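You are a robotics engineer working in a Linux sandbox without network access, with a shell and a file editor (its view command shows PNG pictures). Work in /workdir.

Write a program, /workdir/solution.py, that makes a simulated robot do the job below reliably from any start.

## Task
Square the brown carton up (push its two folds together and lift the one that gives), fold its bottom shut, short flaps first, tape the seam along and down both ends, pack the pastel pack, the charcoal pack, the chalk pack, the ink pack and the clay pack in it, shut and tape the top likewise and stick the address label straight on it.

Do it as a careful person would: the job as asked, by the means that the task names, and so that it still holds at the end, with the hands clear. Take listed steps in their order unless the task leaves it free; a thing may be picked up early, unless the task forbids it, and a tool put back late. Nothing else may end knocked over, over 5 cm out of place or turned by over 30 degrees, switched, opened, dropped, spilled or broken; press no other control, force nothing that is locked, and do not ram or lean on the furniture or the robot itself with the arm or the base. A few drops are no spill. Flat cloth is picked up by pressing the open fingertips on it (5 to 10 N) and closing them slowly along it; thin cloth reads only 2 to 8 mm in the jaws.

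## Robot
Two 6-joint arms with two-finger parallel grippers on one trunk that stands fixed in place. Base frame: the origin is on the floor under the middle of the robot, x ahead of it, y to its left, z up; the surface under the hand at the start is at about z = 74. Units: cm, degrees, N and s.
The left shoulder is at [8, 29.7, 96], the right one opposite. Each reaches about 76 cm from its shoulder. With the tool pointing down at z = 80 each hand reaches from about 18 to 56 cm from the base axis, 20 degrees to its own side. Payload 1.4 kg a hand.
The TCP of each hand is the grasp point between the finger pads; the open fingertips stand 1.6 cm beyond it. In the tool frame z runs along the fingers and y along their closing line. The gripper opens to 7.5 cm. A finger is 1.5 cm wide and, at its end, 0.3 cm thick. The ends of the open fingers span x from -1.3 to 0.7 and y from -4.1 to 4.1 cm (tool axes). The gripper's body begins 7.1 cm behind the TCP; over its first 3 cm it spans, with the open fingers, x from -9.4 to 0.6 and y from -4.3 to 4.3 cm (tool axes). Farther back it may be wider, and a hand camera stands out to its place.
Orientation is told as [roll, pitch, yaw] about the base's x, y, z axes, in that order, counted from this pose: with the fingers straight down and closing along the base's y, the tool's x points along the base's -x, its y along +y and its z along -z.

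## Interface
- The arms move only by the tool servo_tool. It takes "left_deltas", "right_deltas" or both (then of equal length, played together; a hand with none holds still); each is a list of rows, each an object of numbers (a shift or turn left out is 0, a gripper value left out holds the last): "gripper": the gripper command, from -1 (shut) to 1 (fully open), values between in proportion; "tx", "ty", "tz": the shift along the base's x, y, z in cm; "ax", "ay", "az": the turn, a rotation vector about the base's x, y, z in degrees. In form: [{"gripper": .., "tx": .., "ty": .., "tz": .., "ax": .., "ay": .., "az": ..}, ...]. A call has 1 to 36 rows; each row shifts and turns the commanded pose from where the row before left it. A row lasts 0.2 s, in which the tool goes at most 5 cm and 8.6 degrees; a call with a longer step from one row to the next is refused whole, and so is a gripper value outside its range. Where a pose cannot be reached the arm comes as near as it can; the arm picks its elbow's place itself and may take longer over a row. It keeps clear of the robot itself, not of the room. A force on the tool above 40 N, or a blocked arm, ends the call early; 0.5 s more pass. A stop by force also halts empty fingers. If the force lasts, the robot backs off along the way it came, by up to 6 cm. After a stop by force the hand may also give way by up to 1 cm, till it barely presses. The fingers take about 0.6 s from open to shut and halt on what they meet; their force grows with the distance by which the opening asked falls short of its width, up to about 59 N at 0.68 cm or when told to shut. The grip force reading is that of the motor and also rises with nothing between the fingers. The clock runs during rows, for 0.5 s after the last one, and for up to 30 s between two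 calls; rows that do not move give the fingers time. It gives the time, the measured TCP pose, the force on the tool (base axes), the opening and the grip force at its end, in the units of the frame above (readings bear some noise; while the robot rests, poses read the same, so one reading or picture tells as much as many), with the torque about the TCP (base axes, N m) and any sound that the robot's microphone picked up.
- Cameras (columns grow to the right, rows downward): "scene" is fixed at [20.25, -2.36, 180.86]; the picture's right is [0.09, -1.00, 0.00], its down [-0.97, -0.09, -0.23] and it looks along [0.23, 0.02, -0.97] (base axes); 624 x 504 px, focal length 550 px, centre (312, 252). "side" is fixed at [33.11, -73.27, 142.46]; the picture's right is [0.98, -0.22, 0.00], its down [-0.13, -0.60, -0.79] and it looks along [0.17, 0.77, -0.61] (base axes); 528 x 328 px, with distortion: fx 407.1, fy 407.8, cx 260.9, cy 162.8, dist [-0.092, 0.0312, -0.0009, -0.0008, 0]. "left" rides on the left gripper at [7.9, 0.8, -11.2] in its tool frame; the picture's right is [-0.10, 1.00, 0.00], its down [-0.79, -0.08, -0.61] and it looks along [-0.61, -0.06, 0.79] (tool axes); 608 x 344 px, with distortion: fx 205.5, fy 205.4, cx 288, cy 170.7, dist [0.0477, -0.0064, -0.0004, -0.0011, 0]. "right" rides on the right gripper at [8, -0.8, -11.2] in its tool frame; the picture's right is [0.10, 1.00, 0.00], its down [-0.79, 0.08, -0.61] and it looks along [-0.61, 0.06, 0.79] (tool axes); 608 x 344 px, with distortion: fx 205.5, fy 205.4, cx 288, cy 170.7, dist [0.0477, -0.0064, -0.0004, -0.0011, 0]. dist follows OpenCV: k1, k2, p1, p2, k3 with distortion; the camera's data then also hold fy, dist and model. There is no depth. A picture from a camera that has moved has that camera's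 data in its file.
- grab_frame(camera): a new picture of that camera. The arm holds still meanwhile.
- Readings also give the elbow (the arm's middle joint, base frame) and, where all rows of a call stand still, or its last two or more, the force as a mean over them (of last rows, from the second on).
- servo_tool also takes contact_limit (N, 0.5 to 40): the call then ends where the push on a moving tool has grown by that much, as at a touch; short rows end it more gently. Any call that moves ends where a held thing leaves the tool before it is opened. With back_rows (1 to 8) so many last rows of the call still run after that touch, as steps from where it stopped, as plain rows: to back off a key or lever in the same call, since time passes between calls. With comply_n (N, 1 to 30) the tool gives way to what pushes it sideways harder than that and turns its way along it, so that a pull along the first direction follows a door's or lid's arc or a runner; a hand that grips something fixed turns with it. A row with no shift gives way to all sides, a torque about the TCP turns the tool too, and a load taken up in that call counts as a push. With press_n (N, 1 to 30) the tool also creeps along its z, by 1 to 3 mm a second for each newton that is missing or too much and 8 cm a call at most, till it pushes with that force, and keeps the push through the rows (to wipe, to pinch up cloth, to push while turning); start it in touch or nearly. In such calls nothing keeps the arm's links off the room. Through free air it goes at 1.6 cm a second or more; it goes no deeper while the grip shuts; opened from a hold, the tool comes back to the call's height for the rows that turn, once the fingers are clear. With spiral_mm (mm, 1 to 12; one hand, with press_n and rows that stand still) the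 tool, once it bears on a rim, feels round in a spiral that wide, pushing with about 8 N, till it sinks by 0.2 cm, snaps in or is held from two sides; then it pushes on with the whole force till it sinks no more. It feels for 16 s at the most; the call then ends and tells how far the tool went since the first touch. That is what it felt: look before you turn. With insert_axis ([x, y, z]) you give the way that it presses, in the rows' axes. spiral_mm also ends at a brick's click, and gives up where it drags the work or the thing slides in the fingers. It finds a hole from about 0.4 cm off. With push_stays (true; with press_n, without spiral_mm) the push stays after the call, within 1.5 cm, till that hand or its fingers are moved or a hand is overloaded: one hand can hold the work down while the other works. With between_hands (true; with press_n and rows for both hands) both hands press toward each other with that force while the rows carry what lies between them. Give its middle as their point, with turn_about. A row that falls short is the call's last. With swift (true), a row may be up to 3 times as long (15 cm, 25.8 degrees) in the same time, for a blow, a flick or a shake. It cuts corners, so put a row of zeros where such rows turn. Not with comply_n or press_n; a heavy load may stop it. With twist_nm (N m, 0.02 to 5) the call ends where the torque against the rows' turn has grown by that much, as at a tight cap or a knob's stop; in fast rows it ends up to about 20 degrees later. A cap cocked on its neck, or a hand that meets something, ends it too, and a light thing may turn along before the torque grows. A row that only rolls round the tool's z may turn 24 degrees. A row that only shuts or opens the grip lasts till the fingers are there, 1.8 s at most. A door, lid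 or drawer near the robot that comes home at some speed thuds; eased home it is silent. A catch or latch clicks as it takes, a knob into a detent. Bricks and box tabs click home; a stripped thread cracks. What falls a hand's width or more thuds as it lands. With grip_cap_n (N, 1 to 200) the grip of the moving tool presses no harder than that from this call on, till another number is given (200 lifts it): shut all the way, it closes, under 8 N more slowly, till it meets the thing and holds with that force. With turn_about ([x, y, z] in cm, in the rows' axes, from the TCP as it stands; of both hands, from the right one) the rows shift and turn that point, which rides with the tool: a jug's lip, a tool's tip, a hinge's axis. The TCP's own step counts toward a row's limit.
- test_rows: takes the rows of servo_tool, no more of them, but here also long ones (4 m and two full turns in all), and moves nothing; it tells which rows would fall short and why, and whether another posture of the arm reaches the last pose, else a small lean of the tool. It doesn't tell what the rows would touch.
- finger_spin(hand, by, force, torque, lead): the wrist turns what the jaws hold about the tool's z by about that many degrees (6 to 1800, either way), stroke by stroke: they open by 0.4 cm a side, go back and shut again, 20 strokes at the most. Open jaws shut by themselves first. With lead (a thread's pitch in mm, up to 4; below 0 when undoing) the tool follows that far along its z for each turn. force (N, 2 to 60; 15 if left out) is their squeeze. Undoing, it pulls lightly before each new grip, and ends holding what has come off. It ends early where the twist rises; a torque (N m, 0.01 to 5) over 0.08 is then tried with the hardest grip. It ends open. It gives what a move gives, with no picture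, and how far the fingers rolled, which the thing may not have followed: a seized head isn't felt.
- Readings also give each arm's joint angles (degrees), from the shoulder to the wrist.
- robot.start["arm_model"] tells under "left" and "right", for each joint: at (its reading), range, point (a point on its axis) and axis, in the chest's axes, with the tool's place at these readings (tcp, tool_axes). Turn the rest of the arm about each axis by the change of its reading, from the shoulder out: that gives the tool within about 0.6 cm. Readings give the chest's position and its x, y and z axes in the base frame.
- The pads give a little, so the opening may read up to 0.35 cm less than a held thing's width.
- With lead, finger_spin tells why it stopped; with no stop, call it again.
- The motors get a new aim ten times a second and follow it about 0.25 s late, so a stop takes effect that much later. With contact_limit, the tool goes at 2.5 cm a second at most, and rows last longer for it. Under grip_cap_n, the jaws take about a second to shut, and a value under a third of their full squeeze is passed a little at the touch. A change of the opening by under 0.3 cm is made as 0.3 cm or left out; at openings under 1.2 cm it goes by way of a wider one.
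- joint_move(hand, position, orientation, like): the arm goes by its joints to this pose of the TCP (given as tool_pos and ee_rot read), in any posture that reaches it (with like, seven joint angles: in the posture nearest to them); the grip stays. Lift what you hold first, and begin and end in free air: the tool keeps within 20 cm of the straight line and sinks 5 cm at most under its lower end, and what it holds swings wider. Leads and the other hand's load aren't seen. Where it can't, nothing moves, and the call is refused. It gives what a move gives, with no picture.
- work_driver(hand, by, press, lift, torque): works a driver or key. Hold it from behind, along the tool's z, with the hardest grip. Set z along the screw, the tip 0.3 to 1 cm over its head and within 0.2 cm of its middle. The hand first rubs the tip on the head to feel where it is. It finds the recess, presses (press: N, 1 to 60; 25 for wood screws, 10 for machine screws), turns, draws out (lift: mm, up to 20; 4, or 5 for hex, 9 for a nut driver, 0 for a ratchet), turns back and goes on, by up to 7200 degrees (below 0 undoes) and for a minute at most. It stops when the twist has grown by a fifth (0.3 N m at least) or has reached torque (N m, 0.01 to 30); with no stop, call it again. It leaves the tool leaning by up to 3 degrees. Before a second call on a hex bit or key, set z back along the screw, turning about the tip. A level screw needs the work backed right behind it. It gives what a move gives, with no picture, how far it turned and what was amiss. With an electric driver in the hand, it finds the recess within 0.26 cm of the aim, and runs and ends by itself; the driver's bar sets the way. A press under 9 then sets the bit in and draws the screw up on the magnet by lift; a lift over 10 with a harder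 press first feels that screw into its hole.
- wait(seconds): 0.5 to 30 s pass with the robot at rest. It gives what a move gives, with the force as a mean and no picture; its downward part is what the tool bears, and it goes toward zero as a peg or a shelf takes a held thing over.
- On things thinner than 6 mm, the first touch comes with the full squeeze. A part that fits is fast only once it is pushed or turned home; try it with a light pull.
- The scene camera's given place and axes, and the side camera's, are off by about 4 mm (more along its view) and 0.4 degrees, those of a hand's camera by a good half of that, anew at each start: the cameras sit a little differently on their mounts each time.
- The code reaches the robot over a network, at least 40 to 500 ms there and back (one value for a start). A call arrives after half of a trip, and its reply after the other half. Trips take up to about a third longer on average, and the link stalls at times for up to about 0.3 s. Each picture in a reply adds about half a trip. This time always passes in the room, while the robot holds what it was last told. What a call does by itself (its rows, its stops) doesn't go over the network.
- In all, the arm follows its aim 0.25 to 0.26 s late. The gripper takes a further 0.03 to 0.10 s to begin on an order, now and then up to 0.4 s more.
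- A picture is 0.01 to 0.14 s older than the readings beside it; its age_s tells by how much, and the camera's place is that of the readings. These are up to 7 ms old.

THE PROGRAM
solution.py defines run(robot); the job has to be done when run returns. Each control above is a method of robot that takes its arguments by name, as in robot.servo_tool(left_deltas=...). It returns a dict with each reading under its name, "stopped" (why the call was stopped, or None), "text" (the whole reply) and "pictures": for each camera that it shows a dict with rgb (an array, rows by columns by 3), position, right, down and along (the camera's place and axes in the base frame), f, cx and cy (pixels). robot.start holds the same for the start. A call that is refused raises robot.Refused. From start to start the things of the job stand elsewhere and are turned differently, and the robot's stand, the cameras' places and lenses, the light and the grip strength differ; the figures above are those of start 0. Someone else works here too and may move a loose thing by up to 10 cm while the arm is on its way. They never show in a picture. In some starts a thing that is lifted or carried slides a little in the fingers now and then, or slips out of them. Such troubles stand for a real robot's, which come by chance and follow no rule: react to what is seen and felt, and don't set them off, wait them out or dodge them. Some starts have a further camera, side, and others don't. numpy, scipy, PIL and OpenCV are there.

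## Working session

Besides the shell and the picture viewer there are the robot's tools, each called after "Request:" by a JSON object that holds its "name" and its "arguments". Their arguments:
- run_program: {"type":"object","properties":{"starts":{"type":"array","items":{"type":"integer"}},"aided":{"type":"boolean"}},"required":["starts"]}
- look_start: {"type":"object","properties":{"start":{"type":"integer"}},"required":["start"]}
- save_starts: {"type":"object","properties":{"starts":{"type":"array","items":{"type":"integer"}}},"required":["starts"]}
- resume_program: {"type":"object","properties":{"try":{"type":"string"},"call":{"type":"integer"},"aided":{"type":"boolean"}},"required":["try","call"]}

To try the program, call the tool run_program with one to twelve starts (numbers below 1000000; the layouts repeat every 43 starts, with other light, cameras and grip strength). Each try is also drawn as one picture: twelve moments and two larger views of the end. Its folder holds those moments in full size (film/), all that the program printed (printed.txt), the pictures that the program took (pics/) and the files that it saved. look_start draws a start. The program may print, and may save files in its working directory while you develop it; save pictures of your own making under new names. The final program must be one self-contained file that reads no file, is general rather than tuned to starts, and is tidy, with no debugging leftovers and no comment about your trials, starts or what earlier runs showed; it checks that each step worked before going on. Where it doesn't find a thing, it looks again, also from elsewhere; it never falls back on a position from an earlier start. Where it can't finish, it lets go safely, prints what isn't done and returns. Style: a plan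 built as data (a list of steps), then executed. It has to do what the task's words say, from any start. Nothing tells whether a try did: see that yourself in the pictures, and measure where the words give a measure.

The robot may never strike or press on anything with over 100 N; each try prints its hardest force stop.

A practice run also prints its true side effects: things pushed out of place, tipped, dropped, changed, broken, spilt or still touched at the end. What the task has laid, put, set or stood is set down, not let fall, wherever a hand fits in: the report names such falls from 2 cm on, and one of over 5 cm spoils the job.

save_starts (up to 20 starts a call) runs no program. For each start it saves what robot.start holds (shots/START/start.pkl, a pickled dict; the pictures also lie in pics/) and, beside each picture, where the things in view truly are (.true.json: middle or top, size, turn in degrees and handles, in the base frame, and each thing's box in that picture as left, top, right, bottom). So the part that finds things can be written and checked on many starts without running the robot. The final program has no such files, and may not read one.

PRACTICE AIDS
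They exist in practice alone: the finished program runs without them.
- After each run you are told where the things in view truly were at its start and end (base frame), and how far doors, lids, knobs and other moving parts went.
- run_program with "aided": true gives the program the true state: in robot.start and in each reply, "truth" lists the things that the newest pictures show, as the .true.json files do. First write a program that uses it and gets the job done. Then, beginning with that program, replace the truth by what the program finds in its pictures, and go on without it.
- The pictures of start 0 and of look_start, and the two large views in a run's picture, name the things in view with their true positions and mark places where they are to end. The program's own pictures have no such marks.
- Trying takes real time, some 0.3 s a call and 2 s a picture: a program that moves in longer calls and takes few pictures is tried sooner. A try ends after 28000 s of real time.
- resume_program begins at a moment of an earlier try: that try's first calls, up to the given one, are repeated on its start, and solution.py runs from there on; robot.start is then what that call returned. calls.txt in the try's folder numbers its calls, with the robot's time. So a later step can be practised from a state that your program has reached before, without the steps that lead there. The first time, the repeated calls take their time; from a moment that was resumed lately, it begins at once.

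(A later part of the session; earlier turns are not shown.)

Request:
{"name": "run_program", "arguments": {"starts": [2,3,7,30,16,37,22,13,4,8], "aided": true}}

```text
start 2: the program ran to its end; ended at 401 s after 221 calls; force stops 0; side effects: none; picture: runs/123_start2/film.png
truly, at the start (base frame, cm): brown carton middle [35.4, 7.2, 74.2], turned -86.0 degrees; pastel pack middle [27.0, 27.7, 75.2], turned -130.0 degrees; brown carton inside top [30.9, 7.0, 81.8], turned -86.0 degrees; charcoal pack middle [26.5, 37.1, 75.1], turned -88.0 degrees; chalk pack middle [54.3, 11.7, 75.4], turned -12.0 degrees; ink pack middle [40.9, 32.5, 76.0], turned 134.0 degrees; clay pack middle [53.9, 24.5, 75.2], turned 114.0 degrees; address label middle [60.7, -26.3, 81.5], turned -79.0 degrees; brown carton back bottom flap middle [27.4, -8.3, 75.1], turned to 0.0 degrees (shut 90.0, open 0.0); brown carton back wall middle [36.3, -7.7, 75.1], turned to 178.0 degrees (shut 90.0, open 0.0); brown carton front bottom flap middle [26.5, 6.7, 74.2], turned to 0.0 degrees (shut 90.0, open 0.0); brown carton right wall middle [36.5, -11.2, 74.4], turned to 2.0 degrees (shut 90.0, open 0.0); brown carton left bottom flap middle [26.7, 10.2, 74.8], turned to 0.0 degrees (shut 90.0, open 0.0); brown carton left wall middle [35.1, 10.8, 74.8], turned to 2.0 degrees (shut 90.0, open 0.0); brown carton back top flap middle [45.2, -7.2, 75.1], turned to 0.0 degrees (shut 90.0, open 0.0); brown carton left top flap middle [43.6, 11.3, 74.8], turned to 0.0 degrees (shut 90.0, open 0.0)
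truly, at the end (base frame, cm): pastel pack middle [27.0, 27.7, 75.2], turned -130.0 degrees; brown carton inside top [40.3, 1.6, 91.1], turned 110.0 degrees; charcoal pack middle [26.5, 37.1, 75.1], turned -88.0 degrees; chalk pack middle [56.7, 14.7, 75.4], turned -11.0 degrees; ink pack middle [40.9, 32.5, 76.0], turned 134.0 degrees; clay pack middle [53.9, 24.5, 75.2], turned 114.0 degrees; address label middle [60.7, -26.3, 81.5], turned -79.0 degrees; brown carton back bottom flap middle [33.1, -1.0, 95.5], turned to 0.2 degrees (shut 90.0, open 0.0); brown carton back wall middle [33.0, -1.1, 86.6], turned to 89.7 degrees (shut 90.0, open 0.0); brown carton left bottom flap middle [42.7, -5.4, 91.1], turned to 93.9 degrees (shut 90.0, open 0.0); brown carton right bottom flap middle [37.8, 8.5, 91.1], turned to 94.0 degrees (shut 90.0, open 0.0); brown carton back top flap middle [33.1, -1.0, 77.8], turned to 0.5 degrees (shut 90.0, open 0.0); brown carton front bottom flap middle [45.1, 3.4, 94.6], turned to 41.7 degrees (shut 90.0, open 0.0); brown carton left wall middle [44.0, -9.0, 86.6], turned to 90.3 degrees (shut 90.0, open 0.0); brown carton right wall middle [36.5, 12.1, 86.6], turned to 90.3 degrees (shut 90.0, open 0.0); brown carton left top flap middle [44.0, -9.0, 78.2], turned to 0.2 degrees (shut 90.0, open 0.0)
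truly, parts that move: brown carton back bottom flap turns from 90 (shut) to 0 (open) degrees: 0 at the start, 0 to 0.9 on the way, 0.2 at the end; brown carton back wall turns from 90 (shut) to 0 (open) degrees: 178 at the start, 45 to 178 on the way, 89.7 at the end; brown carton front bottom flap turns from 90 (shut) to 0 (open) degrees: 0 at the start, -14.9 to 53.5 on the way, 41.7 at the end; brown carton right wall turns from 90 (shut) to 0 (open) degrees: 2 at the start, 2 to 106.1 on the way, 90.3 at the end; brown carton left bottom flap turns from 90 (shut) to 0 (open) degrees: 0 at the start, 0 to 159 on the way, 93.9 at the end; brown carton left wall turns from 90 (shut) to 0 (open) degrees: 2 at the start, 2 to 135 on the way, 90.3 at the end; brown carton back top flap turns from 90 (shut) to 0 (open) degrees: 0 at the start, 0 to 5.3 on the way, 0.5 at the end; brown carton left top flap turns from 90 (shut) to 0 (open) degrees: 0 at the start, 0 to 0.2 on the way, 0.2 at the end

start 3: the program ran to its end; ended at 432 s after 205 calls; force stops 0; side effects: none; picture: runs/123_start3/film.png
truly, at the start (base frame, cm): brown carton middle [30.1, 4.7, 74.2], turned -68.0 degrees; pastel pack middle [26.0, 25.1, 75.2], turned -119.0 degrees; brown carton inside top [26.0, 3.1, 81.8], turned -68.0 degrees; charcoal pack middle [29.6, 36.9, 75.1], turned -156.0 degrees; chalk pack middle [45.2, 37.4, 75.4], turned -96.0 degrees; ink pack middle [60.6, 21.0, 76.0], turned 173.0 degrees; clay pack middle [48.9, 24.6, 75.2], turned -21.0 degrees; address label middle [60.8, -21.1, 81.5], turned -123.0 degrees; brown carton front bottom flap middle [21.9, 1.4, 74.2], turned to 0.0 degrees (shut 90.0, open 0.0); brown carton back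 bottom flap middle [27.5, -12.5, 75.1], turned to 0.0 degrees (shut 90.0, open 0.0); brown carton left bottom flap middle [20.9, 4.8, 74.8], turned to 0.0 degrees (shut 90.0, open 0.0); brown carton back wall middle [35.7, -9.2, 75.1], turned to 178.0 degrees (shut 90.0, open 0.0); brown carton left wall middle [28.8, 8.0, 74.8], turned to 2.0 degrees (shut 90.0, open 0.0); brown carton right bottom flap middle [29.2, -15.6, 74.4], turned to -0.0 degrees (shut 90.0, open 0.0); brown carton right wall middle [37.1, -12.4, 74.4], turned to 2.0 degrees (shut 90.0, open 0.0); brown carton front top flap middle [38.4, 8.1, 74.2], turned to 0.0 degrees (shut 90.0, open 0.0)
truly, at the end (base frame, cm): brown carton middle [49.2, 4.4, 86.6], turned 106.0 degrees; pastel pack middle [26.0, 25.1, 75.2], turned -119.0 degrees; brown carton inside top [41.8, 2.3, 91.1], turned 106.0 degrees; charcoal pack middle [29.6, 36.9, 75.1], turned -156.0 degrees; chalk pack middle [45.2, 37.4, 75.4], turned -96.0 degrees; ink pack middle [60.6, 21.0, 76.0], turned 173.0 degrees; clay pack middle [48.9, 24.6, 75.2], turned -21.0 degrees; address label middle [60.8, -21.1, 81.5], turned -123.0 degrees; brown carton back bottom flap middle [34.3, 0.5, 95.5], turned to -0.2 degrees (shut 90.0, open 0.0); brown carton front bottom flap middle [46.6, 3.7, 94.4], turned to 45.1 degrees (shut 90.0, open 0.0); brown carton right bottom flap middle [39.6, 9.5, 90.8], turned to 98.2 degrees (shut 90.0, open 0.0); brown carton left bottom flap middle [43.9, -4.6, 91.0], turned to 95.4 degrees (shut 90.0, open 0.0); brown carton right wall middle [38.6, 13.2, 86.6], turned to 88.5 degrees (shut 90.0, open 0.0); brown carton back wall middle [34.3, 0.5, 86.6], turned to 91.5 degrees (shut 90.0, open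 0.0); brown carton left wall middle [44.8, -8.3, 86.6], turned to 88.5 degrees (shut 90.0, open 0.0); brown carton right top flap middle [38.6, 13.2, 78.2], turned to 0.5 degrees (shut 90.0, open 0.0)
truly, parts that move: brown carton front bottom flap turns from 90 (shut) to 0 (open) degrees: 0 at the start, -16 to 90.6 on the way, 45.1 at the end; brown carton back bottom flap turns from 90 (shut) to 0 (open) degrees: 0 at the start, -0.2 to 1.7 on the way, -0.2 at the end; brown carton left bottom flap turns from 90 (shut) to 0 (open) degrees: 0 at the start, 0 to 160.8 on the way, 95.4 at the end; brown carton back wall turns from 90 (shut) to 0 (open) degrees: 178 at the start, 45 to 178 on the way, 91.5 at the end; brown carton left wall turns from 90 (shut) to 0 (open) degrees: 2 at the start, 2 to 135 on the way, 88.5 at the end; brown carton right bottom flap turns from 90 (shut) to 0 (open) degrees: -0 at the start, -1.2 to 164 on the way, 98.2 at the end; brown carton right wall turns from 90 (shut) to 0 (open) degrees: 2 at the start, 2 to 135 on the way, 88.5 at the end; brown carton front top flap turns from 90 (shut) to 0 (open) degrees: 0 at the start, 0 to 2 on the way, 1.4 at the end

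start 7: the program ran to its end; ended at 290 s after 148 calls; force stops 2, the hardest at 68 N; side effects: none; picture: runs/123_start7/film.png
truly, at the start (base frame, cm): brown carton middle [39.1, 5.5, 74.2], turned -94.0 degrees; pastel pack middle [32.9, 24.0, 75.2], turned 72.0 degrees; brown carton inside top [34.7, 5.8, 81.8], turned -94.0 degrees; charcoal pack middle [49.1, 24.5, 75.1], turned -175.0 degrees; chalk pack middle [62.3, 28.7, 75.4], turned -6.0 degrees; ink pack middle [41.4, 35.8, 76.0], turned -29.0 degrees; clay pack middle [61.5, 14.7, 75.2], turned -25.0 degrees; address label middle [63.0, -21.6, 81.5], turned -92.0 degrees; brown carton back bottom flap middle [29.1, -8.8, 75.1], turned to 0.0 degrees (shut 90.0, open 0.0); brown carton left bottom flap middle [30.9, 9.6, 74.8], turned to 0.0 degrees (shut 90.0, open 0.0); brown carton right bottom flap middle [29.2, -12.4, 74.4], turned to -0.0 degrees (shut 90.0, open 0.0); brown carton front bottom flap middle [30.2, 6.1, 74.2], turned to 0.0 degrees (shut 90.0, open 0.0); brown carton back wall middle [38.0, -9.5, 75.1], turned to 178.0 degrees (shut 90.0, open 0.0); brown carton left wall middle [39.4, 9.0, 74.8], turned to 2.0 degrees (shut 90.0, open 0.0); brown carton right wall middle [37.7, -13.0, 74.4], turned to 2.0 degrees (shut 90.0, open 0.0); brown carton left top flap middle [47.8, 8.3, 74.8], turned to 0.0 degrees (shut 90.0, open 0.0)
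truly, at the end (base frame, cm): brown carton middle [47.5, 2.2, 89.5], turned 21.0 degrees; pastel pack middle [32.9, 24.0, 75.2], turned 72.0 degrees; brown carton inside top [45.9, 6.4, 81.9], turned 21.0 degrees; charcoal pack middle [49.3, 25.2, 75.1], turned -172.0 degrees; chalk pack middle [62.3, 28.7, 75.4], turned -6.0 degrees; ink pack middle [41.4, 35.8, 76.0], turned -29.0 degrees; clay pack middle [67.0, 16.9, 75.2], turned 13.0 degrees; address label middle [63.0, -21.6, 81.5], turned -92.0 degrees; brown carton left bottom flap middle [33.9, 6.2, 81.8], turned to 1.2 degrees (shut 90.0, open 0.0); brown carton left wall middle [36.8, -1.8, 81.9], turned to 91.8 degrees (shut 90.0, open 0.0); brown carton front bottom flap middle [44.3, 10.5, 89.4], turned to 1.5 degrees (shut 90.0, open 0.0); brown carton left top flap middle [39.9, -9.7, 81.8], turned to 1.3 degrees (shut 90.0, open 0.0); brown carton back bottom flap middle [43.9, 10.4, 74.2], turned to 0.8 degrees (shut 90.0, open 0.0); yellow t-shirt middle [48.1, -52.9, 77.2], its own corners (two of the hem, then the upper outer ends) [[48.9, -64.4, 74.2], [51.4, -50.5, 74.1], [43.4, -51.8, 74.1], [50.9, -56.8, 76.3]], the middle of its top edge [47.0, -60.9, 77.8], 20% lying open; brown carton front top flap middle [50.6, -6.1, 89.5], turned to 0.1 degrees (shut 90.0, open 0.0); brown carton back wall middle [47.0, 2.0, 74.2], turned to 88.2 degrees (shut 90.0, open 0.0)
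truly, parts that move: brown carton back bottom flap turns from 90 (shut) to 0 (open) degrees: 0 at the start, 0 to 1.3 on the way, 0.8 at the end; brown carton left bottom flap turns from 90 (shut) to 0 (open) degrees: 0 at the start, 0 to 1.4 on the way, 1.2 at the end; brown carton right bottom flap turns from 90 (shut) to 0 (open) degrees: -0 at the start, -0 to 0.7 on the way, 0.5 at the end; brown carton front bottom flap turns from 90 (shut) to 0 (open) degrees: 0 at the start, 0 to 3.5 on the way, 1.5 at the end; brown carton back wall turns from 90 (shut) to 0 (open) degrees: 178 at the start, 45 to 178 on the way, 88.2 at the end; brown carton left wall turns from 90 (shut) to 0 (open) degrees: 2 at the start, 2 to 135 on the way, 91.8 at the end; brown carton right wall turns from 90 (shut) to 0 (open) degrees: 2 at the start, 2 to 135 on the way, 91.8 at the end; brown carton left top flap turns from 90 (shut) to 0 (open) degrees: 0 at the start, 0 to 1.7 on the way, 1.3 at the end

start 30: the program ran to its end; ended at 494 s after 265 calls; force stops 0; side effects: none; picture: runs/123_start30/film.png
truly, at the start (base frame, cm): brown carton middle [40.5, 5.5, 74.2], turned -90.0 degrees; pastel pack middle [59.8, 5.3, 75.2], turned 150.0 degrees; brown carton inside top [36.0, 5.5, 81.8], turned -90.0 degrees; charcoal pack middle [28.2, 28.2, 75.1], turned 174.0 degrees; chalk pack middle [43.8, 20.9, 75.4], turned 81.0 degrees; ink pack middle [38.2, 38.3, 76.0], turned -44.0 degrees; clay pack middle [58.9, 18.1, 75.2], turned -85.0 degrees; address label middle [64.5, -21.0, 81.5], turned -90.0 degrees; brown carton left bottom flap middle [32.0, 9.0, 74.8], turned to 0.0 degrees (shut 90.0, open 0.0); red tape gun middle [42.4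, -29.6, 76.9], turned 2.0 degrees; brown carton left wall middle [40.5, 9.0, 74.8], turned to 2.0 degrees (shut 90.0, open 0.0); brown carton front bottom flap middle [31.6, 5.5, 74.2], turned to 0.0 degrees (shut 90.0, open 0.0); yellow t-shirt middle [48.1, -52.8, 77.2], its own corners (two of the hem, then the upper outer ends) [[48.9, -64.4, 74.2], [51.4, -50.5, 74.1], [43.4, -51.8, 74.1], [50.9, -56.8, 76.3]], the middle of its top edge [47.1, -60.8, 77.8], 20% lying open; brown carton left top flap middle [49.0, 9.0, 74.8], turned to 0.0 degrees (shut 90.0, open 0.0); brown carton front top flap middle [49.4, 5.5, 74.2], turned to 0.0 degrees (shut 90.0, open 0.0); brown carton right bottom flap middle [32.0, -13.0, 74.4], turned to -0.0 degrees (shut 90.0, open 0.0)
truly, at the end (base frame, cm): brown carton middle [45.4, 2.1, 86.6], turned 111.0 degrees; pastel pack middle [63.4, 11.3, 75.2], turned 152.0 degrees; brown carton inside top [38.3, -0.7, 91.1], turned 111.0 degrees; charcoal pack middle [28.2, 28.2, 75.1], turned 174.0 degrees; chalk pack middle [43.8, 20.9, 75.4], turned 81.0 degrees; ink pack middle [38.2, 38.3, 76.0], turned -44.0 degrees; clay pack middle [58.9, 18.1, 75.2], turned -85.0 degrees; address label middle [64.5, -21.0, 81.5], turned -90.0 degrees; brown carton back bottom flap middle [31.0, -3.3, 95.5], turned to -1.4 degrees (shut 90.0, open 0.0); brown carton right bottom flap middle [35.5, 6.3, 90.7], turned to 98.7 degrees (shut 90.0, open 0.0); brown carton right wall middle [34.1, 9.8, 86.6], turned to 88.9 degrees (shut 90.0, open 0.0); brown carton back wall middle [31.0, -3.3, 86.6], turned to 91.1 degrees (shut 90.0, open 0.0); brown carton back top flap middle [31.1, -3.3, 77.8], turned to 1.0 degrees (shut 90.0, open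 0.0); brown carton front bottom flap middle [42.6, 1.0, 94.0], turned to 52.9 degrees (shut 90.0, open 0.0); brown carton left bottom flap middle [41.0, -7.4, 91.0], turned to 94.6 degrees (shut 90.0, open 0.0); brown carton left wall middle [42.3, -11.0, 86.6], turned to 88.9 degrees (shut 90.0, open 0.0)
truly, parts that move: brown carton left bottom flap turns from 90 (shut) to 0 (open) degrees: 0 at the start, 0 to 162.1 on the way, 94.6 at the end; brown carton left wall turns from 90 (shut) to 0 (open) degrees: 2 at the start, 2 to 135 on the way, 88.9 at the end; brown carton front bottom flap turns from 90 (shut) to 0 (open) degrees: 0 at the start, -14.3 to 90.7 on the way, 52.9 at the end; brown carton left top flap turns from 90 (shut) to 0 (open) degrees: 0 at the start, 0 to 0.2 on the way, 0.2 at the end; brown carton front top flap turns from 90 (shut) to 0 (open) degrees: 0 at the start, 0 to 2.3 on the way, 1.1 at the end; brown carton right bottom flap turns from 90 (shut) to 0 (open) degrees: -0 at the start, -1.9 to 166.3 on the way, 98.7 at the end; brown carton right wall turns from 90 (shut) to 0 (open) degrees: 2 at the start, 2 to 105.5 on the way, 88.9 at the end; brown carton back bottom flap turns from 90 (shut) to 0 (open) degrees: 0 at the start, -1.6 to 1.3 on the way, -1.4 at the end

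start 16: the program ran to its end; ended at 773 s after 489 calls; force stops 0; side effects: parcel right is still touched; picture: runs/123_start16/film.png
truly, at the start (base frame, cm): brown carton middle [50.5, 5.5, 74.2], turned -90.0 degrees; pastel pack middle [38.3, 22.4, 75.2], turned 107.0 degrees; brown carton inside top [46.0, 5.5, 81.8], turned -90.0 degrees; charcoal pack middle [44.0, 35.0, 75.1], turned -93.0 degrees; chalk pack middle [48.6, 22.9, 75.4], turned -11.0 degrees; ink pack middle [53.8, 36.6, 76.0], turned -18.0 degrees; clay pack middle [74.2, 21.0, 75.2], turned -14.0 degrees; address label middle [74.5, -21.0, 81.5], turned -90.0 degrees; brown carton back bottom flap middle [41.6, -9.5, 75.1], turned to 0.0 degrees (shut 90.0, open 0.0); brown carton front bottom flap middle [41.6, 5.5, 74.2], turned to 0.0 degrees (shut 90.0, open 0.0); brown carton right bottom flap middle [42.0, -13.0, 74.4], turned to -0.0 degrees (shut 90.0, open 0.0); brown carton left bottom flap middle [42.0, 9.0, 74.8], turned to 0.0 degrees (shut 90.0, open 0.0); brown carton back wall middle [50.5, -9.5, 75.1], turned to 178.0 degrees (shut 90.0, open 0.0); brown carton right wall middle [50.5, -13.0, 74.4], turned to 2.0 degrees (shut 90.0, open 0.0); brown carton left wall middle [50.5, 9.0, 74.8], turned to 2.0 degrees (shut 90.0, open 0.0); brown carton left top flap middle [59.0, 9.0, 74.8], turned to 0.0 degrees (shut 90.0, open 0.0)
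truly, at the end (base frame, cm): brown carton middle [28.1, 36.9, 85.8], turned -176.0 degrees; pastel pack middle [36.8, 31.5, 75.2], turned 99.0 degrees; brown carton inside top [26.4, 29.2, 89.9], turned -176.0 degrees; charcoal pack middle [43.1, 39.5, 75.1], turned -71.0 degrees; chalk pack middle [48.1, 34.2, 75.4], turned 7.0 degrees; ink pack middle [53.8, 36.6, 76.0], turned -18.0 degrees; clay pack middle [74.2, 21.0, 75.2], turned -14.0 degrees; address label middle [74.5, -21.0, 81.5], turned -90.0 degrees; brown carton back bottom flap middle [25.7, 25.4, 90.2], turned to 90.2 degrees (shut 90.0, open 0.0); brown carton right bottom flap middle [19.6, 28.6, 86.2], turned to 91.8 degrees (shut 90.0, open 0.0); brown carton back wall middle [28.4, 21.5, 85.9], turned to 92.6 degrees (shut 90.0, open 0.0); brown carton front bottom flap middle [25.9, 33.1, 90.3], turned to 90.4 degrees (shut 90.0, open 0.0); brown carton left bottom flap middle [32.6, 29.8, 93.1], turned to 97.7 degrees (shut 90.0, open 0.0); brown carton back top flap middle [32.7, 21.6, 78.2], turned to 0.7 degrees (shut 90.0, open 0.0); brown carton right top flap middle [22.7, 28.6, 73.0], turned to 0.3 degrees (shut 90.0, open 0.0); brown carton left wall middle [38.0, 29.9, 91.3], turned to 87.4 degrees (shut 90.0, open 0.0)
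truly, parts that move: brown carton back bottom flap turns from 90 (shut) to 0 (open) degrees: 0 at the start, 0 to 90.4 on the way, 90.2 at the end; brown carton front bottom flap turns from 90 (shut) to 0 (open) degrees: 0 at the start, -12.3 to 90.5 on the way, 90.4 at the end; brown carton right bottom flap turns from 90 (shut) to 0 (open) degrees: -0 at the start, -1.1 to 156.1 on the way, 91.8 at the end; brown carton left bottom flap turns from 90 (shut) to 0 (open) degrees: 0 at the start, 0 to 167.4 on the way, 97.7 at the end; brown carton back wall turns from 90 (shut) to 0 (open) degrees: 178 at the start, 45 to 178 on the way, 92.6 at the end; brown carton right wall turns from 90 (shut) to 0 (open) degrees: 2 at the start, 2 to 135 on the way, 87.4 at the end; brown carton left wall turns from 90 (shut) to 0 (open) degrees: 2 at the start, 2 to 135 on the way, 87.4 at the end; brown carton left top flap turns from 90 (shut) to 0 (open) degrees: 0 at the start, 0 to 0 on the way, 0 at the end

start 37: the program ran to its end; ended at 487 s after 253 calls; force stops 0; side effects: none; picture: runs/123_start37/film.png
truly, at the start (base frame, cm): brown carton middle [28.1, 4.6, 74.2], turned -103.0 degrees; pastel pack middle [30.1, 26.7, 75.2], turned 35.0 degrees; brown carton inside top [23.7, 5.6, 81.8], turned -103.0 degrees; charcoal pack middle [23.5, 39.4, 75.1], turned -71.0 degrees; chalk pack middle [46.7, -1.7, 75.4], turned 155.0 degrees; ink pack middle [43.7, 35.7, 76.0], turned -133.0 degrees; clay pack middle [44.8, 25.8, 75.2], turned 62.0 degrees; address label middle [58.0, -21.0, 81.5], turned -73.0 degrees; red tape gun middle [32.9, -31.7, 76.9], turned -7.0 degrees; yellow t-shirt middle [38.1, -52.9, 77.2], its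 own corners (two of the hem, then the upper outer ends) [[38.9, -64.4, 74.2], [41.4, -50.5, 74.1], [33.4, -51.8, 74.1], [40.9, -56.8, 76.3]], the middle of its top edge [37.0, -60.9, 77.8], 20% lying open; brown carton left wall middle [28.8, 8.0, 74.8], turned to 2.0 degrees (shut 90.0, open 0.0); brown carton left bottom flap middle [20.5, 9.9, 74.8], turned to 0.0 degrees (shut 90.0, open 0.0); brown carton right top flap middle [32.3, -15.3, 74.4], turned to -0.0 degrees (shut 90.0, open 0.0); brown carton left top flap middle [37.1, 6.2, 74.8], turned to 0.0 degrees (shut 90.0, open 0.0); brown carton right wall middle [24.0, -13.5, 74.4], turned to 2.0 degrees (shut 90.0, open 0.0); brown carton back top flap middle [33.5, -12.0, 75.1], turned to 0.0 degrees (shut 90.0, open 0.0)
truly, at the end (base frame, cm): brown carton middle [47.9, 2.9, 86.6], turned 109.0 degrees; pastel pack middle [30.1, 26.7, 75.2], turned 35.0 degrees; brown carton inside top [40.7, 0.4, 91.1], turned 109.0 degrees; charcoal pack middle [23.5, 39.4, 75.1], turned -71.0 degrees; chalk pack middle [51.2, 17.4, 75.4], turned 156.0 degrees; ink pack middle [43.7, 35.7, 76.0], turned -133.0 degrees; clay pack middle [44.8, 25.8, 75.2], turned 62.0 degrees; address label middle [58.0, -21.0, 81.5], turned -73.0 degrees; brown carton back bottom flap middle [33.3, -1.8, 95.5], turned to 0.0 degrees (shut 90.0, open 0.0); brown carton right bottom flap middle [38.1, 7.5, 91.2], turned to 92.3 degrees (shut 90.0, open 0.0); brown carton back wall middle [33.3, -1.8, 86.6], turned to 91.4 degrees (shut 90.0, open 0.0); brown carton right top flap middle [36.9, 11.1, 78.2], turned to 0.1 degrees (shut 90.0, open 0.0); brown carton back top flap middle [33.4, -1.8, 77.8], turned to 0.1 degrees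 (shut 90.0, open 0.0); yellow t-shirt middle [38.1, -52.9, 77.2], its own corners (two of the hem, then the upper outer ends) [[38.9, -64.4, 74.2], [41.4, -50.5, 74.1], [33.4, -51.8, 74.1], [40.9, -56.8, 76.3]], the middle of its top edge [37.0, -60.9, 77.8], 20% lying open; red tape gun middle [32.4, -32.1, 76.9], turned -7.0 degrees; brown carton front bottom flap middle [45.1, 1.9, 94.1], turned to 51.8 degrees (shut 90.0, open 0.0)
truly, parts that move: brown carton left wall turns from 90 (shut) to 0 (open) degrees: 2 at the start, 2 to 135 on the way, 88.6 at the end; brown carton left bottom flap turns from 90 (shut) to 0 (open) degrees: 0 at the start, 0 to 154.5 on the way, 90.2 at the end; brown carton right top flap turns from 90 (shut) to 0 (open) degrees: -0 at the start, -0 to 0.3 on the way, 0.1 at the end; brown carton left top flap turns from 90 (shut) to 0 (open) degrees: 0 at the start, 0 to 0.5 on the way, 0.5 at the end; brown carton right wall turns from 90 (shut) to 0 (open) degrees: 2 at the start, 2 to 104.2 on the way, 88.6 at the end; brown carton back top flap turns from 90 (shut) to 0 (open) degrees: 0 at the start, -0.1 to 3.1 on the way, 0.1 at the end; brown carton front bottom flap turns from 90 (shut) to 0 (open) degrees: 0 at the start, -15.6 to 90.3 on the way, 51.8 at the end; brown carton back bottom flap turns from 90 (shut) to 0 (open) degrees: 0 at the start, 0 to 0.2 on the way, 0 at the end

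start 22: the program ran to its end; ended at 1819 s after 1232 calls; force stops 1, the hardest at 59 N; side effects: none; picture: runs/123_start22/film.png
truly, at the start (base frame, cm): brown carton middle [35.5, 5.5, 74.2], turned -90.0 degrees; pastel pack middle [24.1, 23.5, 75.2], turned 131.0 degrees; brown carton inside top [31.0, 5.5, 81.8], turned -90.0 degrees; charcoal pack middle [53.8, 21.8, 75.1], turned -26.0 degrees; chalk pack middle [35.7, 27.8, 75.4], turned 88.0 degrees; ink pack middle [48.2, 38.8, 76.0], turned 148.0 degrees; clay pack middle [52.0, 4.6, 75.2], turned 174.0 degrees; address label middle [59.5, -21.0, 81.5], turned -90.0 degrees; red tape gun middle [37.4, -29.6, 76.9], turned 2.0 degrees; yellow t-shirt middle [43.1, -52.8, 77.2], its own corners (two of the hem, then the upper outer ends) [[43.9, -64.4, 74.2], [46.4, -50.5, 74.1], [38.4, -51.8, 74.1], [45.9, -56.8, 76.3]], the middle of its top edge [42.1, -60.8, 77.8], 20% lying open; brown carton left bottom flap middle [27.0, 9.0, 74.8], turned to 0.0 degrees (shut 90.0, open 0.0); brown carton left wall middle [35.5, 9.0, 74.8], turned to 2.0 degrees (shut 90.0, open 0.0); brown carton front bottom flap middle [26.6, 5.5, 74.2], turned to 0.0 degrees (shut 90.0, open 0.0); brown carton left top flap middle [44.0, 9.0, 74.8], turned to 0.0 degrees (shut 90.0, open 0.0); brown carton front top flap middle [44.4, 5.5, 74.2], turned to 0.0 degrees (shut 90.0, open 0.0); brown carton right bottom flap middle [27.0, -13.0, 74.4], turned to -0.0 degrees (shut 90.0, open 0.0)
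truly, at the end (base frame, cm): brown carton middle [48.1, -1.2, 79.2], turned -98.0 degrees; address label middle [37.6, -0.5, 84.5], turned -8.0 degrees; brown carton back wall middle [32.8, 0.4, 79.2], turned to 92.5 degrees (shut 90.0, open 0.0); red tape gun middle [37.0, -30.3, 76.9], turned 4.0 degrees; brown carton back top flap middle [36.6, -0.1, 84.3], turned to 90.4 degrees (shut 90.0, open 0.0); brown carton right top flap middle [39.2, -7.7, 83.2], turned to 100.2 degrees (shut 90.0, open 0.0); brown carton left top flap middle [41.7, 7.0, 83.4], turned to 98.3 degrees (shut 90.0, open 0.0); brown carton right wall middle [38.8, -11.4, 79.2], turned to 87.5 degrees (shut 90.0, open 0.0); brown carton left wall middle [42.0, 10.7, 79.2], turned to 87.5 degrees (shut 90.0, open 0.0); brown carton back bottom flap middle [36.6, -0.1, 74.2], turned to 90.0 degrees (shut 90.0, open 0.0); brown carton front top flap middle [44.3, -0.6, 84.3], turned to 90.4 degrees (shut 90.0, open 0.0); yellow t-shirt middle [43.1, -52.8, 77.2], its own corners (two of the hem, then the upper outer ends) [[43.9, -64.4, 74.2], [46.4, -50.5, 74.1], [38.4, -51.8, 74.1], [45.9, -56.8, 76.3]], the middle of its top edge [42.1, -60.8, 77.8], 20% lying open; brown carton front bottom flap middle [44.3, -0.6, 74.2], turned to 90.0 degrees (shut 90.0, open 0.0); label feeder middle [62.1, -21.0, 77.7], turned -90.0 degrees
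truly, parts that move: brown carton left bottom flap turns from 90 (shut) to 0 (open) degrees: 0 at the start, -2.4 to 162.2 on the way, 89.7 at the end; brown carton left wall turns from 90 (shut) to 0 (open) degrees: 2 at the start, 2 to 135 on the way, 87.5 at the end; brown carton front bottom flap turns from 90 (shut) to 0 (open) degrees: 0 at the start, -1.8 to 90.5 on the way, 90 at the end; brown carton left top flap turns from 90 (shut) to 0 (open) degrees: 0 at the start, -1.5 to 165.2 on the way, 98.3 at the end; brown carton front top flap turns from 90 (shut) to 0 (open) degrees: 0 at the start, -1.6 to 90.6 on the way, 90.4 at the end; brown carton right bottom flap turns from 90 (shut) to 0 (open) degrees: -0 at the start, -0 to 166.9 on the way, 89.7 at the end; brown carton right wall turns from 90 (shut) to 0 (open) degrees: 2 at the start, 2 to 135 on the way, 87.5 at the end; brown carton back bottom flap turns from 90 (shut) to 0 (open) degrees: 0 at the start, -13.6 to 90.7 on the way, 90 at the end

start 13: the program ran to its end; ended at 1450 s after 986 calls; force stops 0; side effects: none; picture: runs/123_start13/film.png
truly, at the start (base frame, cm): brown carton middle [40.5, 5.5, 74.2], turned -90.0 degrees; pastel pack middle [34.0, 27.6, 75.2], turned -73.0 degrees; brown carton inside top [36.0, 5.5, 81.8], turned -90.0 degrees; charcoal pack middle [39.7, 39.9, 75.1], turned -93.0 degrees; chalk pack middle [44.9, 21.3, 75.4], turned 89.0 degrees; ink pack middle [49.2, 31.2, 76.0], turned 94.0 degrees; clay pack middle [61.4, 36.4, 75.2], turned -88.0 degrees; address label middle [64.5, -21.0, 81.5], turned -90.0 degrees; brown carton back bottom flap middle [31.6, -9.5, 75.1], turned to 0.0 degrees (shut 90.0, open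 0.0); brown carton front bottom flap middle [31.6, 5.5, 74.2], turned to 0.0 degrees (shut 90.0, open 0.0); brown carton left bottom flap middle [32.0, 9.0, 74.8], turned to 0.0 degrees (shut 90.0, open 0.0); brown carton back wall middle [40.5, -9.5, 75.1], turned to 178.0 degrees (shut 90.0, open 0.0); brown carton left wall middle [40.5, 9.0, 74.8], turned to 2.0 degrees (shut 90.0, open 0.0); brown carton back top flap middle [49.4, -9.5, 75.1], turned to 0.0 degrees (shut 90.0, open 0.0); brown carton front top flap middle [49.4, 5.5, 74.2], turned to 0.0 degrees (shut 90.0, open 0.0); brown carton left top flap middle [49.0, 9.0, 74.8], turned to 0.0 degrees (shut 90.0, open 0.0)
truly, at the end (base frame, cm): brown carton middle [37.8, -7.4, 79.2], turned 149.0 degrees; pastel pack middle [43.0, 2.2, 75.9], turned -119.0 degrees; chalk pack middle [40.4, -3.1, 78.3], turned 62.0 degrees; ink pack middle [42.9, 2.0, 79.1], turned 63.0 degrees; clay pack middle [39.5, -3.8, 80.9], turned -31.0 degrees; address label middle [64.5, -21.0, 81.5], turned -90.0 degrees; brown carton back wall middle [45.1, 6.2, 79.2], turned to 92.6 degrees (shut 90.0, open 0.0); brown carton back top flap middle [43.1, 2.9, 84.3], turned to 90.5 degrees (shut 90.0, open 0.0); brown carton front top flap middle [39.7, -4.1, 84.3], turned to 90.4 degrees (shut 90.0, open 0.0); brown carton back bottom flap middle [43.1, 2.9, 74.2], turned to 90.0 degrees (shut 90.0, open 0.0); brown carton left top flap middle [47.7, -4.5, 83.2], turned to 100.8 degrees (shut 90.0, open 0.0); brown carton right top flap middle [35.1, 3.3, 83.3], turned to 99.0 degrees (shut 90.0, open 0.0); brown carton front bottom flap middle [39.7, -4.1, 74.2], turned to 90.0 degrees (shut 90.0, open 0.0); brown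 carton left wall middle [51.0, -6.3, 79.2], turned to 87.4 degrees (shut 90.0, open 0.0); brown carton left bottom flap middle [47.7, -4.5, 74.5], turned to 89.7 degrees (shut 90.0, open 0.0); brown carton right wall middle [31.8, 5.1, 79.2], turned to 87.4 degrees (shut 90.0, open 0.0)
truly, parts that move: brown carton back bottom flap turns from 90 (shut) to 0 (open) degrees: 0 at the start, -0.5 to 90.4 on the way, 90 at the end; brown carton front bottom flap turns from 90 (shut) to 0 (open) degrees: 0 at the start, -14.4 to 90.6 on the way, 90 at the end; brown carton left bottom flap turns from 90 (shut) to 0 (open) degrees: 0 at the start, 0 to 167 on the way, 89.7 at the end; brown carton back wall turns from 90 (shut) to 0 (open) degrees: 178 at the start, 45 to 178 on the way, 92.6 at the end; brown carton left wall turns from 90 (shut) to 0 (open) degrees: 2 at the start, 2 to 135 on the way, 87.4 at the end; brown carton back top flap turns from 90 (shut) to 0 (open) degrees: 0 at the start, -0.2 to 90.6 on the way, 90.5 at the end; brown carton front top flap turns from 90 (shut) to 0 (open) degrees: 0 at the start, -1.5 to 90.6 on the way, 90.4 at the end; brown carton left top flap turns from 90 (shut) to 0 (open) degrees: 0 at the start, -1.4 to 170.3 on the way, 100.8 at the end

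start 4: the program ran to its end; ended at 1471 s after 840 calls; force stops 0; side effects: none; picture: runs/123_start4/film.png
truly, at the start (base frame, cm): brown carton middle [40.5, 5.5, 74.2], turned -90.0 degrees; pastel pack middle [35.9, 23.8, 75.2], turned -16.0 degrees; brown carton inside top [36.0, 5.5, 81.8], turned -90.0 degrees; charcoal pack middle [31.1, 35.8, 75.1], turned -125.0 degrees; chalk pack middle [58.0, 35.6, 75.4], turned -139.0 degrees; ink pack middle [47.5, 28.8, 76.0], turned 31.0 degrees; clay pack middle [60.2, 21.6, 75.2], turned 34.0 degrees; address label middle [64.5, -21.0, 81.5], turned -90.0 degrees; red tape gun middle [42.4, -29.6, 76.9], turned 2.0 degrees; yellow t-shirt middle [48.1, -52.8, 77.2], its own corners (two of the hem, then the upper outer ends) [[48.9, -64.4, 74.2], [51.4, -50.5, 74.1], [43.4, -51.8, 74.1], [50.9, -56.8, 76.3]], the middle of its top edge [47.1, -60.8, 77.8], 20% lying open; brown carton left bottom flap middle [32.0, 9.0, 74.8], turned to 0.0 degrees (shut 90.0, open 0.0); brown carton left wall middle [40.5, 9.0, 74.8], turned to 2.0 degrees (shut 90.0, open 0.0); brown carton left top flap middle [49.0, 9.0, 74.8], turned to 0.0 degrees (shut 90.0, open 0.0); brown carton front bottom flap middle [31.6, 5.5, 74.2], turned to 0.0 degrees (shut 90.0, open 0.0); brown carton right bottom flap middle [32.0, -13.0, 74.4], turned to -0.0 degrees (shut 90.0, open 0.0); brown carton front top flap middle [49.4, 5.5, 74.2], turned to 0.0 degrees (shut 90.0, open 0.0)
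truly, at the end (base frame, cm): brown carton middle [50.0, -0.4, 86.6], turned 92.0 degrees; pastel pack middle [35.9, 23.8, 75.2], turned -16.0 degrees; brown carton inside top [42.4, -0.7, 91.1], turned 92.0 degrees; charcoal pack middle [31.1, 35.8, 75.1], turned -125.0 degrees; chalk pack middle [58.0, 35.6, 75.4], turned -139.0 degrees; ink pack middle [47.5, 28.8, 76.0], turned 31.0 degrees; clay pack middle [60.2, 21.6, 75.2], turned 34.0 degrees; address label middle [64.5, -21.0, 81.5], turned -90.0 degrees; brown carton left wall middle [42.7, -11.6, 86.6], turned to 87.7 degrees (shut 90.0, open 0.0); brown carton right wall middle [41.9, 10.8, 86.6], turned to 87.7 degrees (shut 90.0, open 0.0); brown carton left bottom flap middle [42.7, -7.8, 90.7], turned to 99.4 degrees (shut 90.0, open 0.0); brown carton right bottom flap middle [41.9, 7.0, 91.2], turned to 92.4 degrees (shut 90.0, open 0.0); brown carton left top flap middle [42.7, -11.5, 78.2], turned to 0.2 degrees (shut 90.0, open 0.0); brown carton right top flap middle [42.0, 10.8, 78.2], turned to 0.3 degrees (shut 90.0, open 0.0); brown carton front bottom flap middle [46.2, -0.5, 91.7], turned to 90.5 degrees (shut 90.0, open 0.0); brown carton back bottom flap middle [38.5, -0.2, 91.7], turned to 90.2 degrees (shut 90.0, open 0.0)
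truly, parts that move: brown carton left bottom flap turns from 90 (shut) to 0 (open) degrees: 0 at the start, 0 to 166.5 on the way, 99.4 at the end; brown carton left wall turns from 90 (shut) to 0 (open) degrees: 2 at the start, 2 to 135 on the way, 87.7 at the end; brown carton left top flap turns from 90 (shut) to 0 (open) degrees: 0 at the start, 0 to 0.2 on the way, 0.2 at the end; brown carton front bottom flap turns from 90 (shut) to 0 (open) degrees: 0 at the start, -14.5 to 90.6 on the way, 90.5 at the end; brown carton right bottom flap turns from 90 (shut) to 0 (open) degrees: -0 at the start, -1.8 to 154.6 on the way, 92.4 at the end; brown carton front top flap turns from 90 (shut) to 0 (open) degrees: 0 at the start, 0 to 1.8 on the way, 1 at the end; brown carton right wall turns from 90 (shut) to 0 (open) degrees: 2 at the start, 2 to 103 on the way, 87.7 at the end; brown carton back bottom flap turns from 90 (shut) to 0 (open) degrees: 0 at the start, -0.4 to 90.4 on the way, 90.2 at the end

start 8: the program ran to its end; ended at 578 s after 331 calls; force stops 0; side effects: none; picture: runs/123_start8/film.png
truly, at the start (base frame, cm): brown carton middle [33.0, 4.7, 74.2], turned -102.0 degrees; pastel pack middle [28.2, 24.6, 75.2], turned 89.0 degrees; brown carton inside top [28.6, 5.7, 81.8], turned -102.0 degrees; charcoal pack middle [24.1, 35.3, 75.1], turned 13.0 degrees; chalk pack middle [41.5, 24.2, 75.4], turned 131.0 degrees; ink pack middle [42.1, 35.1, 76.0], turned 126.0 degrees; clay pack middle [54.6, 28.8, 75.2], turned 15.0 degrees; address label middle [64.5, -21.6, 81.5], turned -66.0 degrees; brown carton back bottom flap middle [21.2, -8.1, 75.1], turned to 0.0 degrees (shut 90.0, open 0.0); brown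 carton back wall middle [29.9, -9.9, 75.1], turned to 178.0 degrees (shut 90.0, open 0.0); brown carton front bottom flap middle [24.3, 6.6, 74.2], turned to 0.0 degrees (shut 90.0, open 0.0); brown carton left bottom flap middle [25.4, 9.9, 74.8], turned to 0.0 degrees (shut 90.0, open 0.0); brown carton left wall middle [33.7, 8.2, 74.8], turned to 2.0 degrees (shut 90.0, open 0.0); brown carton back top flap middle [38.6, -11.8, 75.1], turned to 0.0 degrees (shut 90.0, open 0.0); brown carton front top flap middle [41.7, 2.9, 74.2], turned to 0.0 degrees (shut 90.0, open 0.0); brown carton left top flap middle [42.0, 6.4, 74.8], turned to 0.0 degrees (shut 90.0, open 0.0)
truly, at the end (base frame, cm): brown carton middle [38.9, 8.8, 86.6], turned 164.0 degrees; pastel pack middle [28.2, 24.6, 75.2], turned 89.0 degrees; brown carton inside top [36.8, 1.5, 91.1], turned 164.0 degrees; charcoal pack middle [24.1, 35.3, 75.1], turned 13.0 degrees; chalk pack middle [41.5, 24.2, 75.4], turned 131.0 degrees; ink pack middle [42.1, 35.1, 76.0], turned 126.0 degrees; clay pack middle [54.6, 28.8, 75.2], turned 15.0 degrees; address label middle [64.5, -21.6, 81.5], turned -66.0 degrees; brown carton front bottom flap middle [38.0, 5.9, 94.0], turned to 53.3 degrees (shut 90.0, open 0.0); brown carton left bottom flap middle [43.7, -0.3, 90.9], turned to 96.5 degrees (shut 90.0, open 0.0); brown carton left wall middle [47.3, -1.5, 86.6], turned to 87.7 degrees (shut 90.0, open 0.0); brown carton back bottom flap middle [35.0, -2.8, 94.0], turned to 53.4 degrees (shut 90.0, open 0.0); brown carton right bottom flap middle [29.3, 3.4, 90.7], turned to 99.2 degrees (shut 90.0, open 0.0); brown carton front top flap middle [38.8, 8.8, 77.8], turned to 1.2 degrees (shut 90.0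, open 0.0); brown carton back wall middle [34.2, -5.8, 86.6], turned to 92.3 degrees (shut 90.0, open 0.0); brown carton left top flap middle [47.3, -1.5, 78.2], turned to 0.4 degrees (shut 90.0, open 0.0)
truly, parts that move: brown carton back bottom flap turns from 90 (shut) to 0 (open) degrees: 0 at the start, -2 to 90.6 on the way, 53.4 at the end; brown carton back wall turns from 90 (shut) to 0 (open) degrees: 178 at the start, 45 to 178 on the way, 92.3 at the end; brown carton front bottom flap turns from 90 (shut) to 0 (open) degrees: 0 at the start, -14.4 to 90.7 on the way, 53.3 at the end; brown carton left bottom flap turns from 90 (shut) to 0 (open) degrees: 0 at the start, 0 to 166.6 on the way, 96.5 at the end; brown carton left wall turns from 90 (shut) to 0 (open) degrees: 2 at the start, 2 to 135 on the way, 87.7 at the end; brown carton back top flap turns from 90 (shut) to 0 (open) degrees: 0 at the start, 0 to 5.9 on the way, 1.5 at the end; brown carton front top flap turns from 90 (shut) to 0 (open) degrees: 0 at the start, -0.3 to 1.5 on the way, 1.2 at the end; brown carton left top flap turns from 90 (shut) to 0 (open) degrees: 0 at the start, 0 to 0.5 on the way, 0.4 at the end
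```

```bash
cd /workdir; cat > dev/tr.sh <<'E'
#!/bin/bash
# tr.sh RUN : troubles of each start
for d in /workdir/runs/$1_*; do echo "--- $(basename $d) last: $(grep ===== $d/log.txt | tail -1) $(grep UNDONE $d/log.txt)"; awk '/^=====/{st=$2} /TROUBLE/{t=$2; getline; print st,t,$0} /!!/{print st,$0}' $d/log.txt | sed -E 's/Could not [^:]*: //' | cut -c1-${W:-170}; done
E
chmod +x dev/tr.sh; dev/tr.sh 123
```

```text
--- 123_start13 last: ===== 24 check the top's tape 
5 [112] the carton got away while its creases were bent
15 [482] the charcoal pack cannot be drawn near
15 [537] the charcoal pack cannot be reached
24 [986] the carton would not follow the fingers
--- 123_start16 last: ===== 12 check the bottom's tape 
5 [146] neither fold gave
12 [479] the carton is out of reach
12 [486] the carton is out of reach
12 [489] the carton is out of reach
--- 123_start2 last: ===== 9 fold the bottom's far long flap 
9 [188] the fingers slid off the far flap
9    !! [192] ['left hand out of reach, approached as far as the arm can: row 19 (row 19: the arm would meet the other arm; short by 0.7 cm and 6.0 degrees)']
9    !! [193] ['left hand out of reach, approached as far as the arm can: row 1 (row 1: the arm would meet the other arm; short by 0.8 cm and 8.0 degrees)']
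9    !! [194] ['left hand out of reach, approached as far as the arm can: row 1 (row 1: the arm would meet the other arm; short by 0.8 cm and 6.0 degrees)']
9    !! [195] ['left hand out of reach, approached as far as the arm can: row 1 (row 1: the arm would meet the other arm; short by 0.6 cm and 5.0 degrees)']
9 [195] the move was stopped: out of reach
9    !! [197] ['left hand out of reach, approached as far as the arm can: row 1 (row 1: joint 4 at its end (1 is at the shoulder); short by 0.7 cm and 0.0 degrees)']
9    !! [198] ['left hand out of reach, approached as far as the arm can: row 1 (row 1: joint 4 at its end (1 is at the shoulder); short by 1.2 cm and 3.0 degrees)']
9    !! [199] ['left hand out of reach, approached as far as the arm can: row 2 (row 2: joint 4 at its end (1 is at the shoulder); short by 2.2 cm and 7.0 degrees)']
9    !! [204] ['right hand out of reach, approached as far as the arm can: row 27 (row 27: the arm would meet the other arm; short by 2.4 cm and 4.0 degrees)']
9    !! [207] ['right hand out of reach, approached as far as the arm can: row 3 (row 3: the arm would meet the other arm; short by 1.0 cm and 0.0 degrees)']
9    !! [209] ['right hand out of reach, approached as far as the arm can: row 1 (row 1: the arm would meet the other arm; short by 1.6 cm and 0.0 degrees)']
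9    !! [210] ['right hand out of reach, approached as far as the arm can: row 1 (row 1: the arm would meet the other arm; short by 1.6 cm and 0.0 degrees)']
9 [210] the move was stopped: out of reach
9    !! [219] ['right hand out of reach, approached as far as the arm can: row 31 (row 31: the arm would meet the other arm; short by 1.2 cm and 2.0 degrees)']
9 [221] it found no way there; nothing moved
--- 123_start22 last: ===== 26 put the gun back UNDONE []
5    !! [107] stopped in row 6 (left hand): the force on the tool passed its limit at 59 N (the readings are from after the 
5 [107] the move was stopped: stopped in row 6 (left hand): the force on the tool passed its limit at 59 N (the readings are from after the stop); the commanded pose is n
5 [188] neither fold gave
9    !! [380] ['right hand out of reach, approached as far as the arm can: row 2 (row 2: joint 4 at its end (1 is at the shoulder); short by 4.4 cm and 5.0 degrees)']
9 [380] the move was stopped: out of reach
--- 123_start3 last: ===== 9 fold the bottom's far long flap 
9 [193] the fingers slid off the far flap
9    !! [197] ['left hand out of reach, approached as far as the arm can: row 16 (row 16: the arm would meet the other arm; short by 3.1 cm and 3.0 degrees)']
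9 [197] the move was stopped: out of reach
9    !! [199] ['left hand out of reach, approached as far as the arm can: row 3 (row 3: joint 4 at its end (1 is at the shoulder); short by 0.9 cm and 2.0 degrees)']
9    !! [200] ['left hand out of reach, approached as far as the arm can: row 2 (row 2: joint 4 at its end (1 is at the shoulder); short by 1.3 cm and 3.0 degrees)']
9    !! [202] ['left hand out of reach, approached as far as the arm can: row 12 (row 12: the arm would meet the other arm; short by 2.1 cm and 4.0 degrees)']
9    !! [203] ['left hand out of reach, approached as far as the arm can: row 1 (row 1: the arm would meet the other arm; short by 2.3 cm and 5.0 degrees)']
9 [203] the move was stopped: out of reach
9    !! [205] ['right hand out of reach, approached as far as the arm can: row 9 (row 9: the arm would meet the other arm; short by 4.5 cm and 4.0 degrees)']
9 [205] the move was stopped: out of reach
--- 123_start30 last: ===== 26 put the gun back UNDONE ["fold the bottom's far long flap", "fold the bottom's near long flap", 'tape the bottom', "check the bottom's tape", 'turn it over', 'pack the pastel pack', 'pack the charcoal pack', 'pack the chalk pack', 'pack the ink pack', 'pack the clay pack', "fold the top's right short flap", "fold the top's left short flap", "fold the top's far long flap", "fold the top's near long flap", 'tape the top', "check the top's tape", 'stick the label on']
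9 [208] the fingers slid off the far flap
9 [225] the fingers slid off the far flap
9 [242] the fingers slid off the far flap
--- 123_start37 last: ===== 26 put the gun back UNDONE ["fold the bottom's far long flap", "fold the bottom's near long flap", 'tape the bottom', "check the bottom's tape", 'turn it over', 'pack the pastel pack', 'pack the charcoal pack', 'pack the chalk pack', 'pack the ink pack', 'pack the clay pack', "fold the top's right short flap", "fold the top's left short flap", "fold the top's far long flap", "fold the top's near long flap", 'tape the top', "check the top's tape", 'stick the label on']
9 [195] the fingers slid off the far flap
9 [212] the fingers slid off the far flap
9 [229] the fingers slid off the far flap
--- 123_start4 last: ===== 12 check the bottom's tape 
8 [135] the right arm cannot reach [ 36. -14. 102.]
12 [403] the tape does not cover the seam
12 [610] the tape does not cover the seam
12 [840] the tape does not cover the seam
--- 123_start7 last: ===== 26 put the gun back UNDONE ['square the carton up', 'stand it bottom up', "fold the bottom's right short flap", "fold the bottom's left short flap", "fold the bottom's far long flap", "fold the bottom's near long flap", 'tape the bottom', "check the bottom's tape", 'turn it over', 'pack the pastel pack', 'pack the charcoal pack', 'pack the chalk pack', 'pack the ink pack', 'pack the clay pack', "fold the top's right short flap", "fold the top's left short flap", "fold the top's far long flap", "fold the top's near long flap", 'tape the top', "check the top's tape", 'stick the label on']
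5    !! [98] stopped in row 6 (left hand): the force on the tool passed its limit at 68 N (the readings are from after the 
5 [98] the move was stopped: stopped in row 6 (left hand): the force on the tool passed its limit at 68 N (the readings are from after the stop); the commanded pose is no
5 [109] the left arm cannot reach [61. 12. 81.]
5    !! [120] stopped in row 17 (left hand): the force on the tool passed its limit at 66 N (the readings are from after the
5 [120] the move was stopped: stopped in row 17 (left hand): the force on the tool passed its limit at 66 N (the readings are from after the stop); the commanded pose is 
--- 123_start8 last: ===== 10 fold the bottom's near long flap 
9 [190] the fingers slid off the far flap
11 [277] a long flap stayed open
10 [314] the fingers slid off the near flap
10 [331] the fingers slid off the near flap
```

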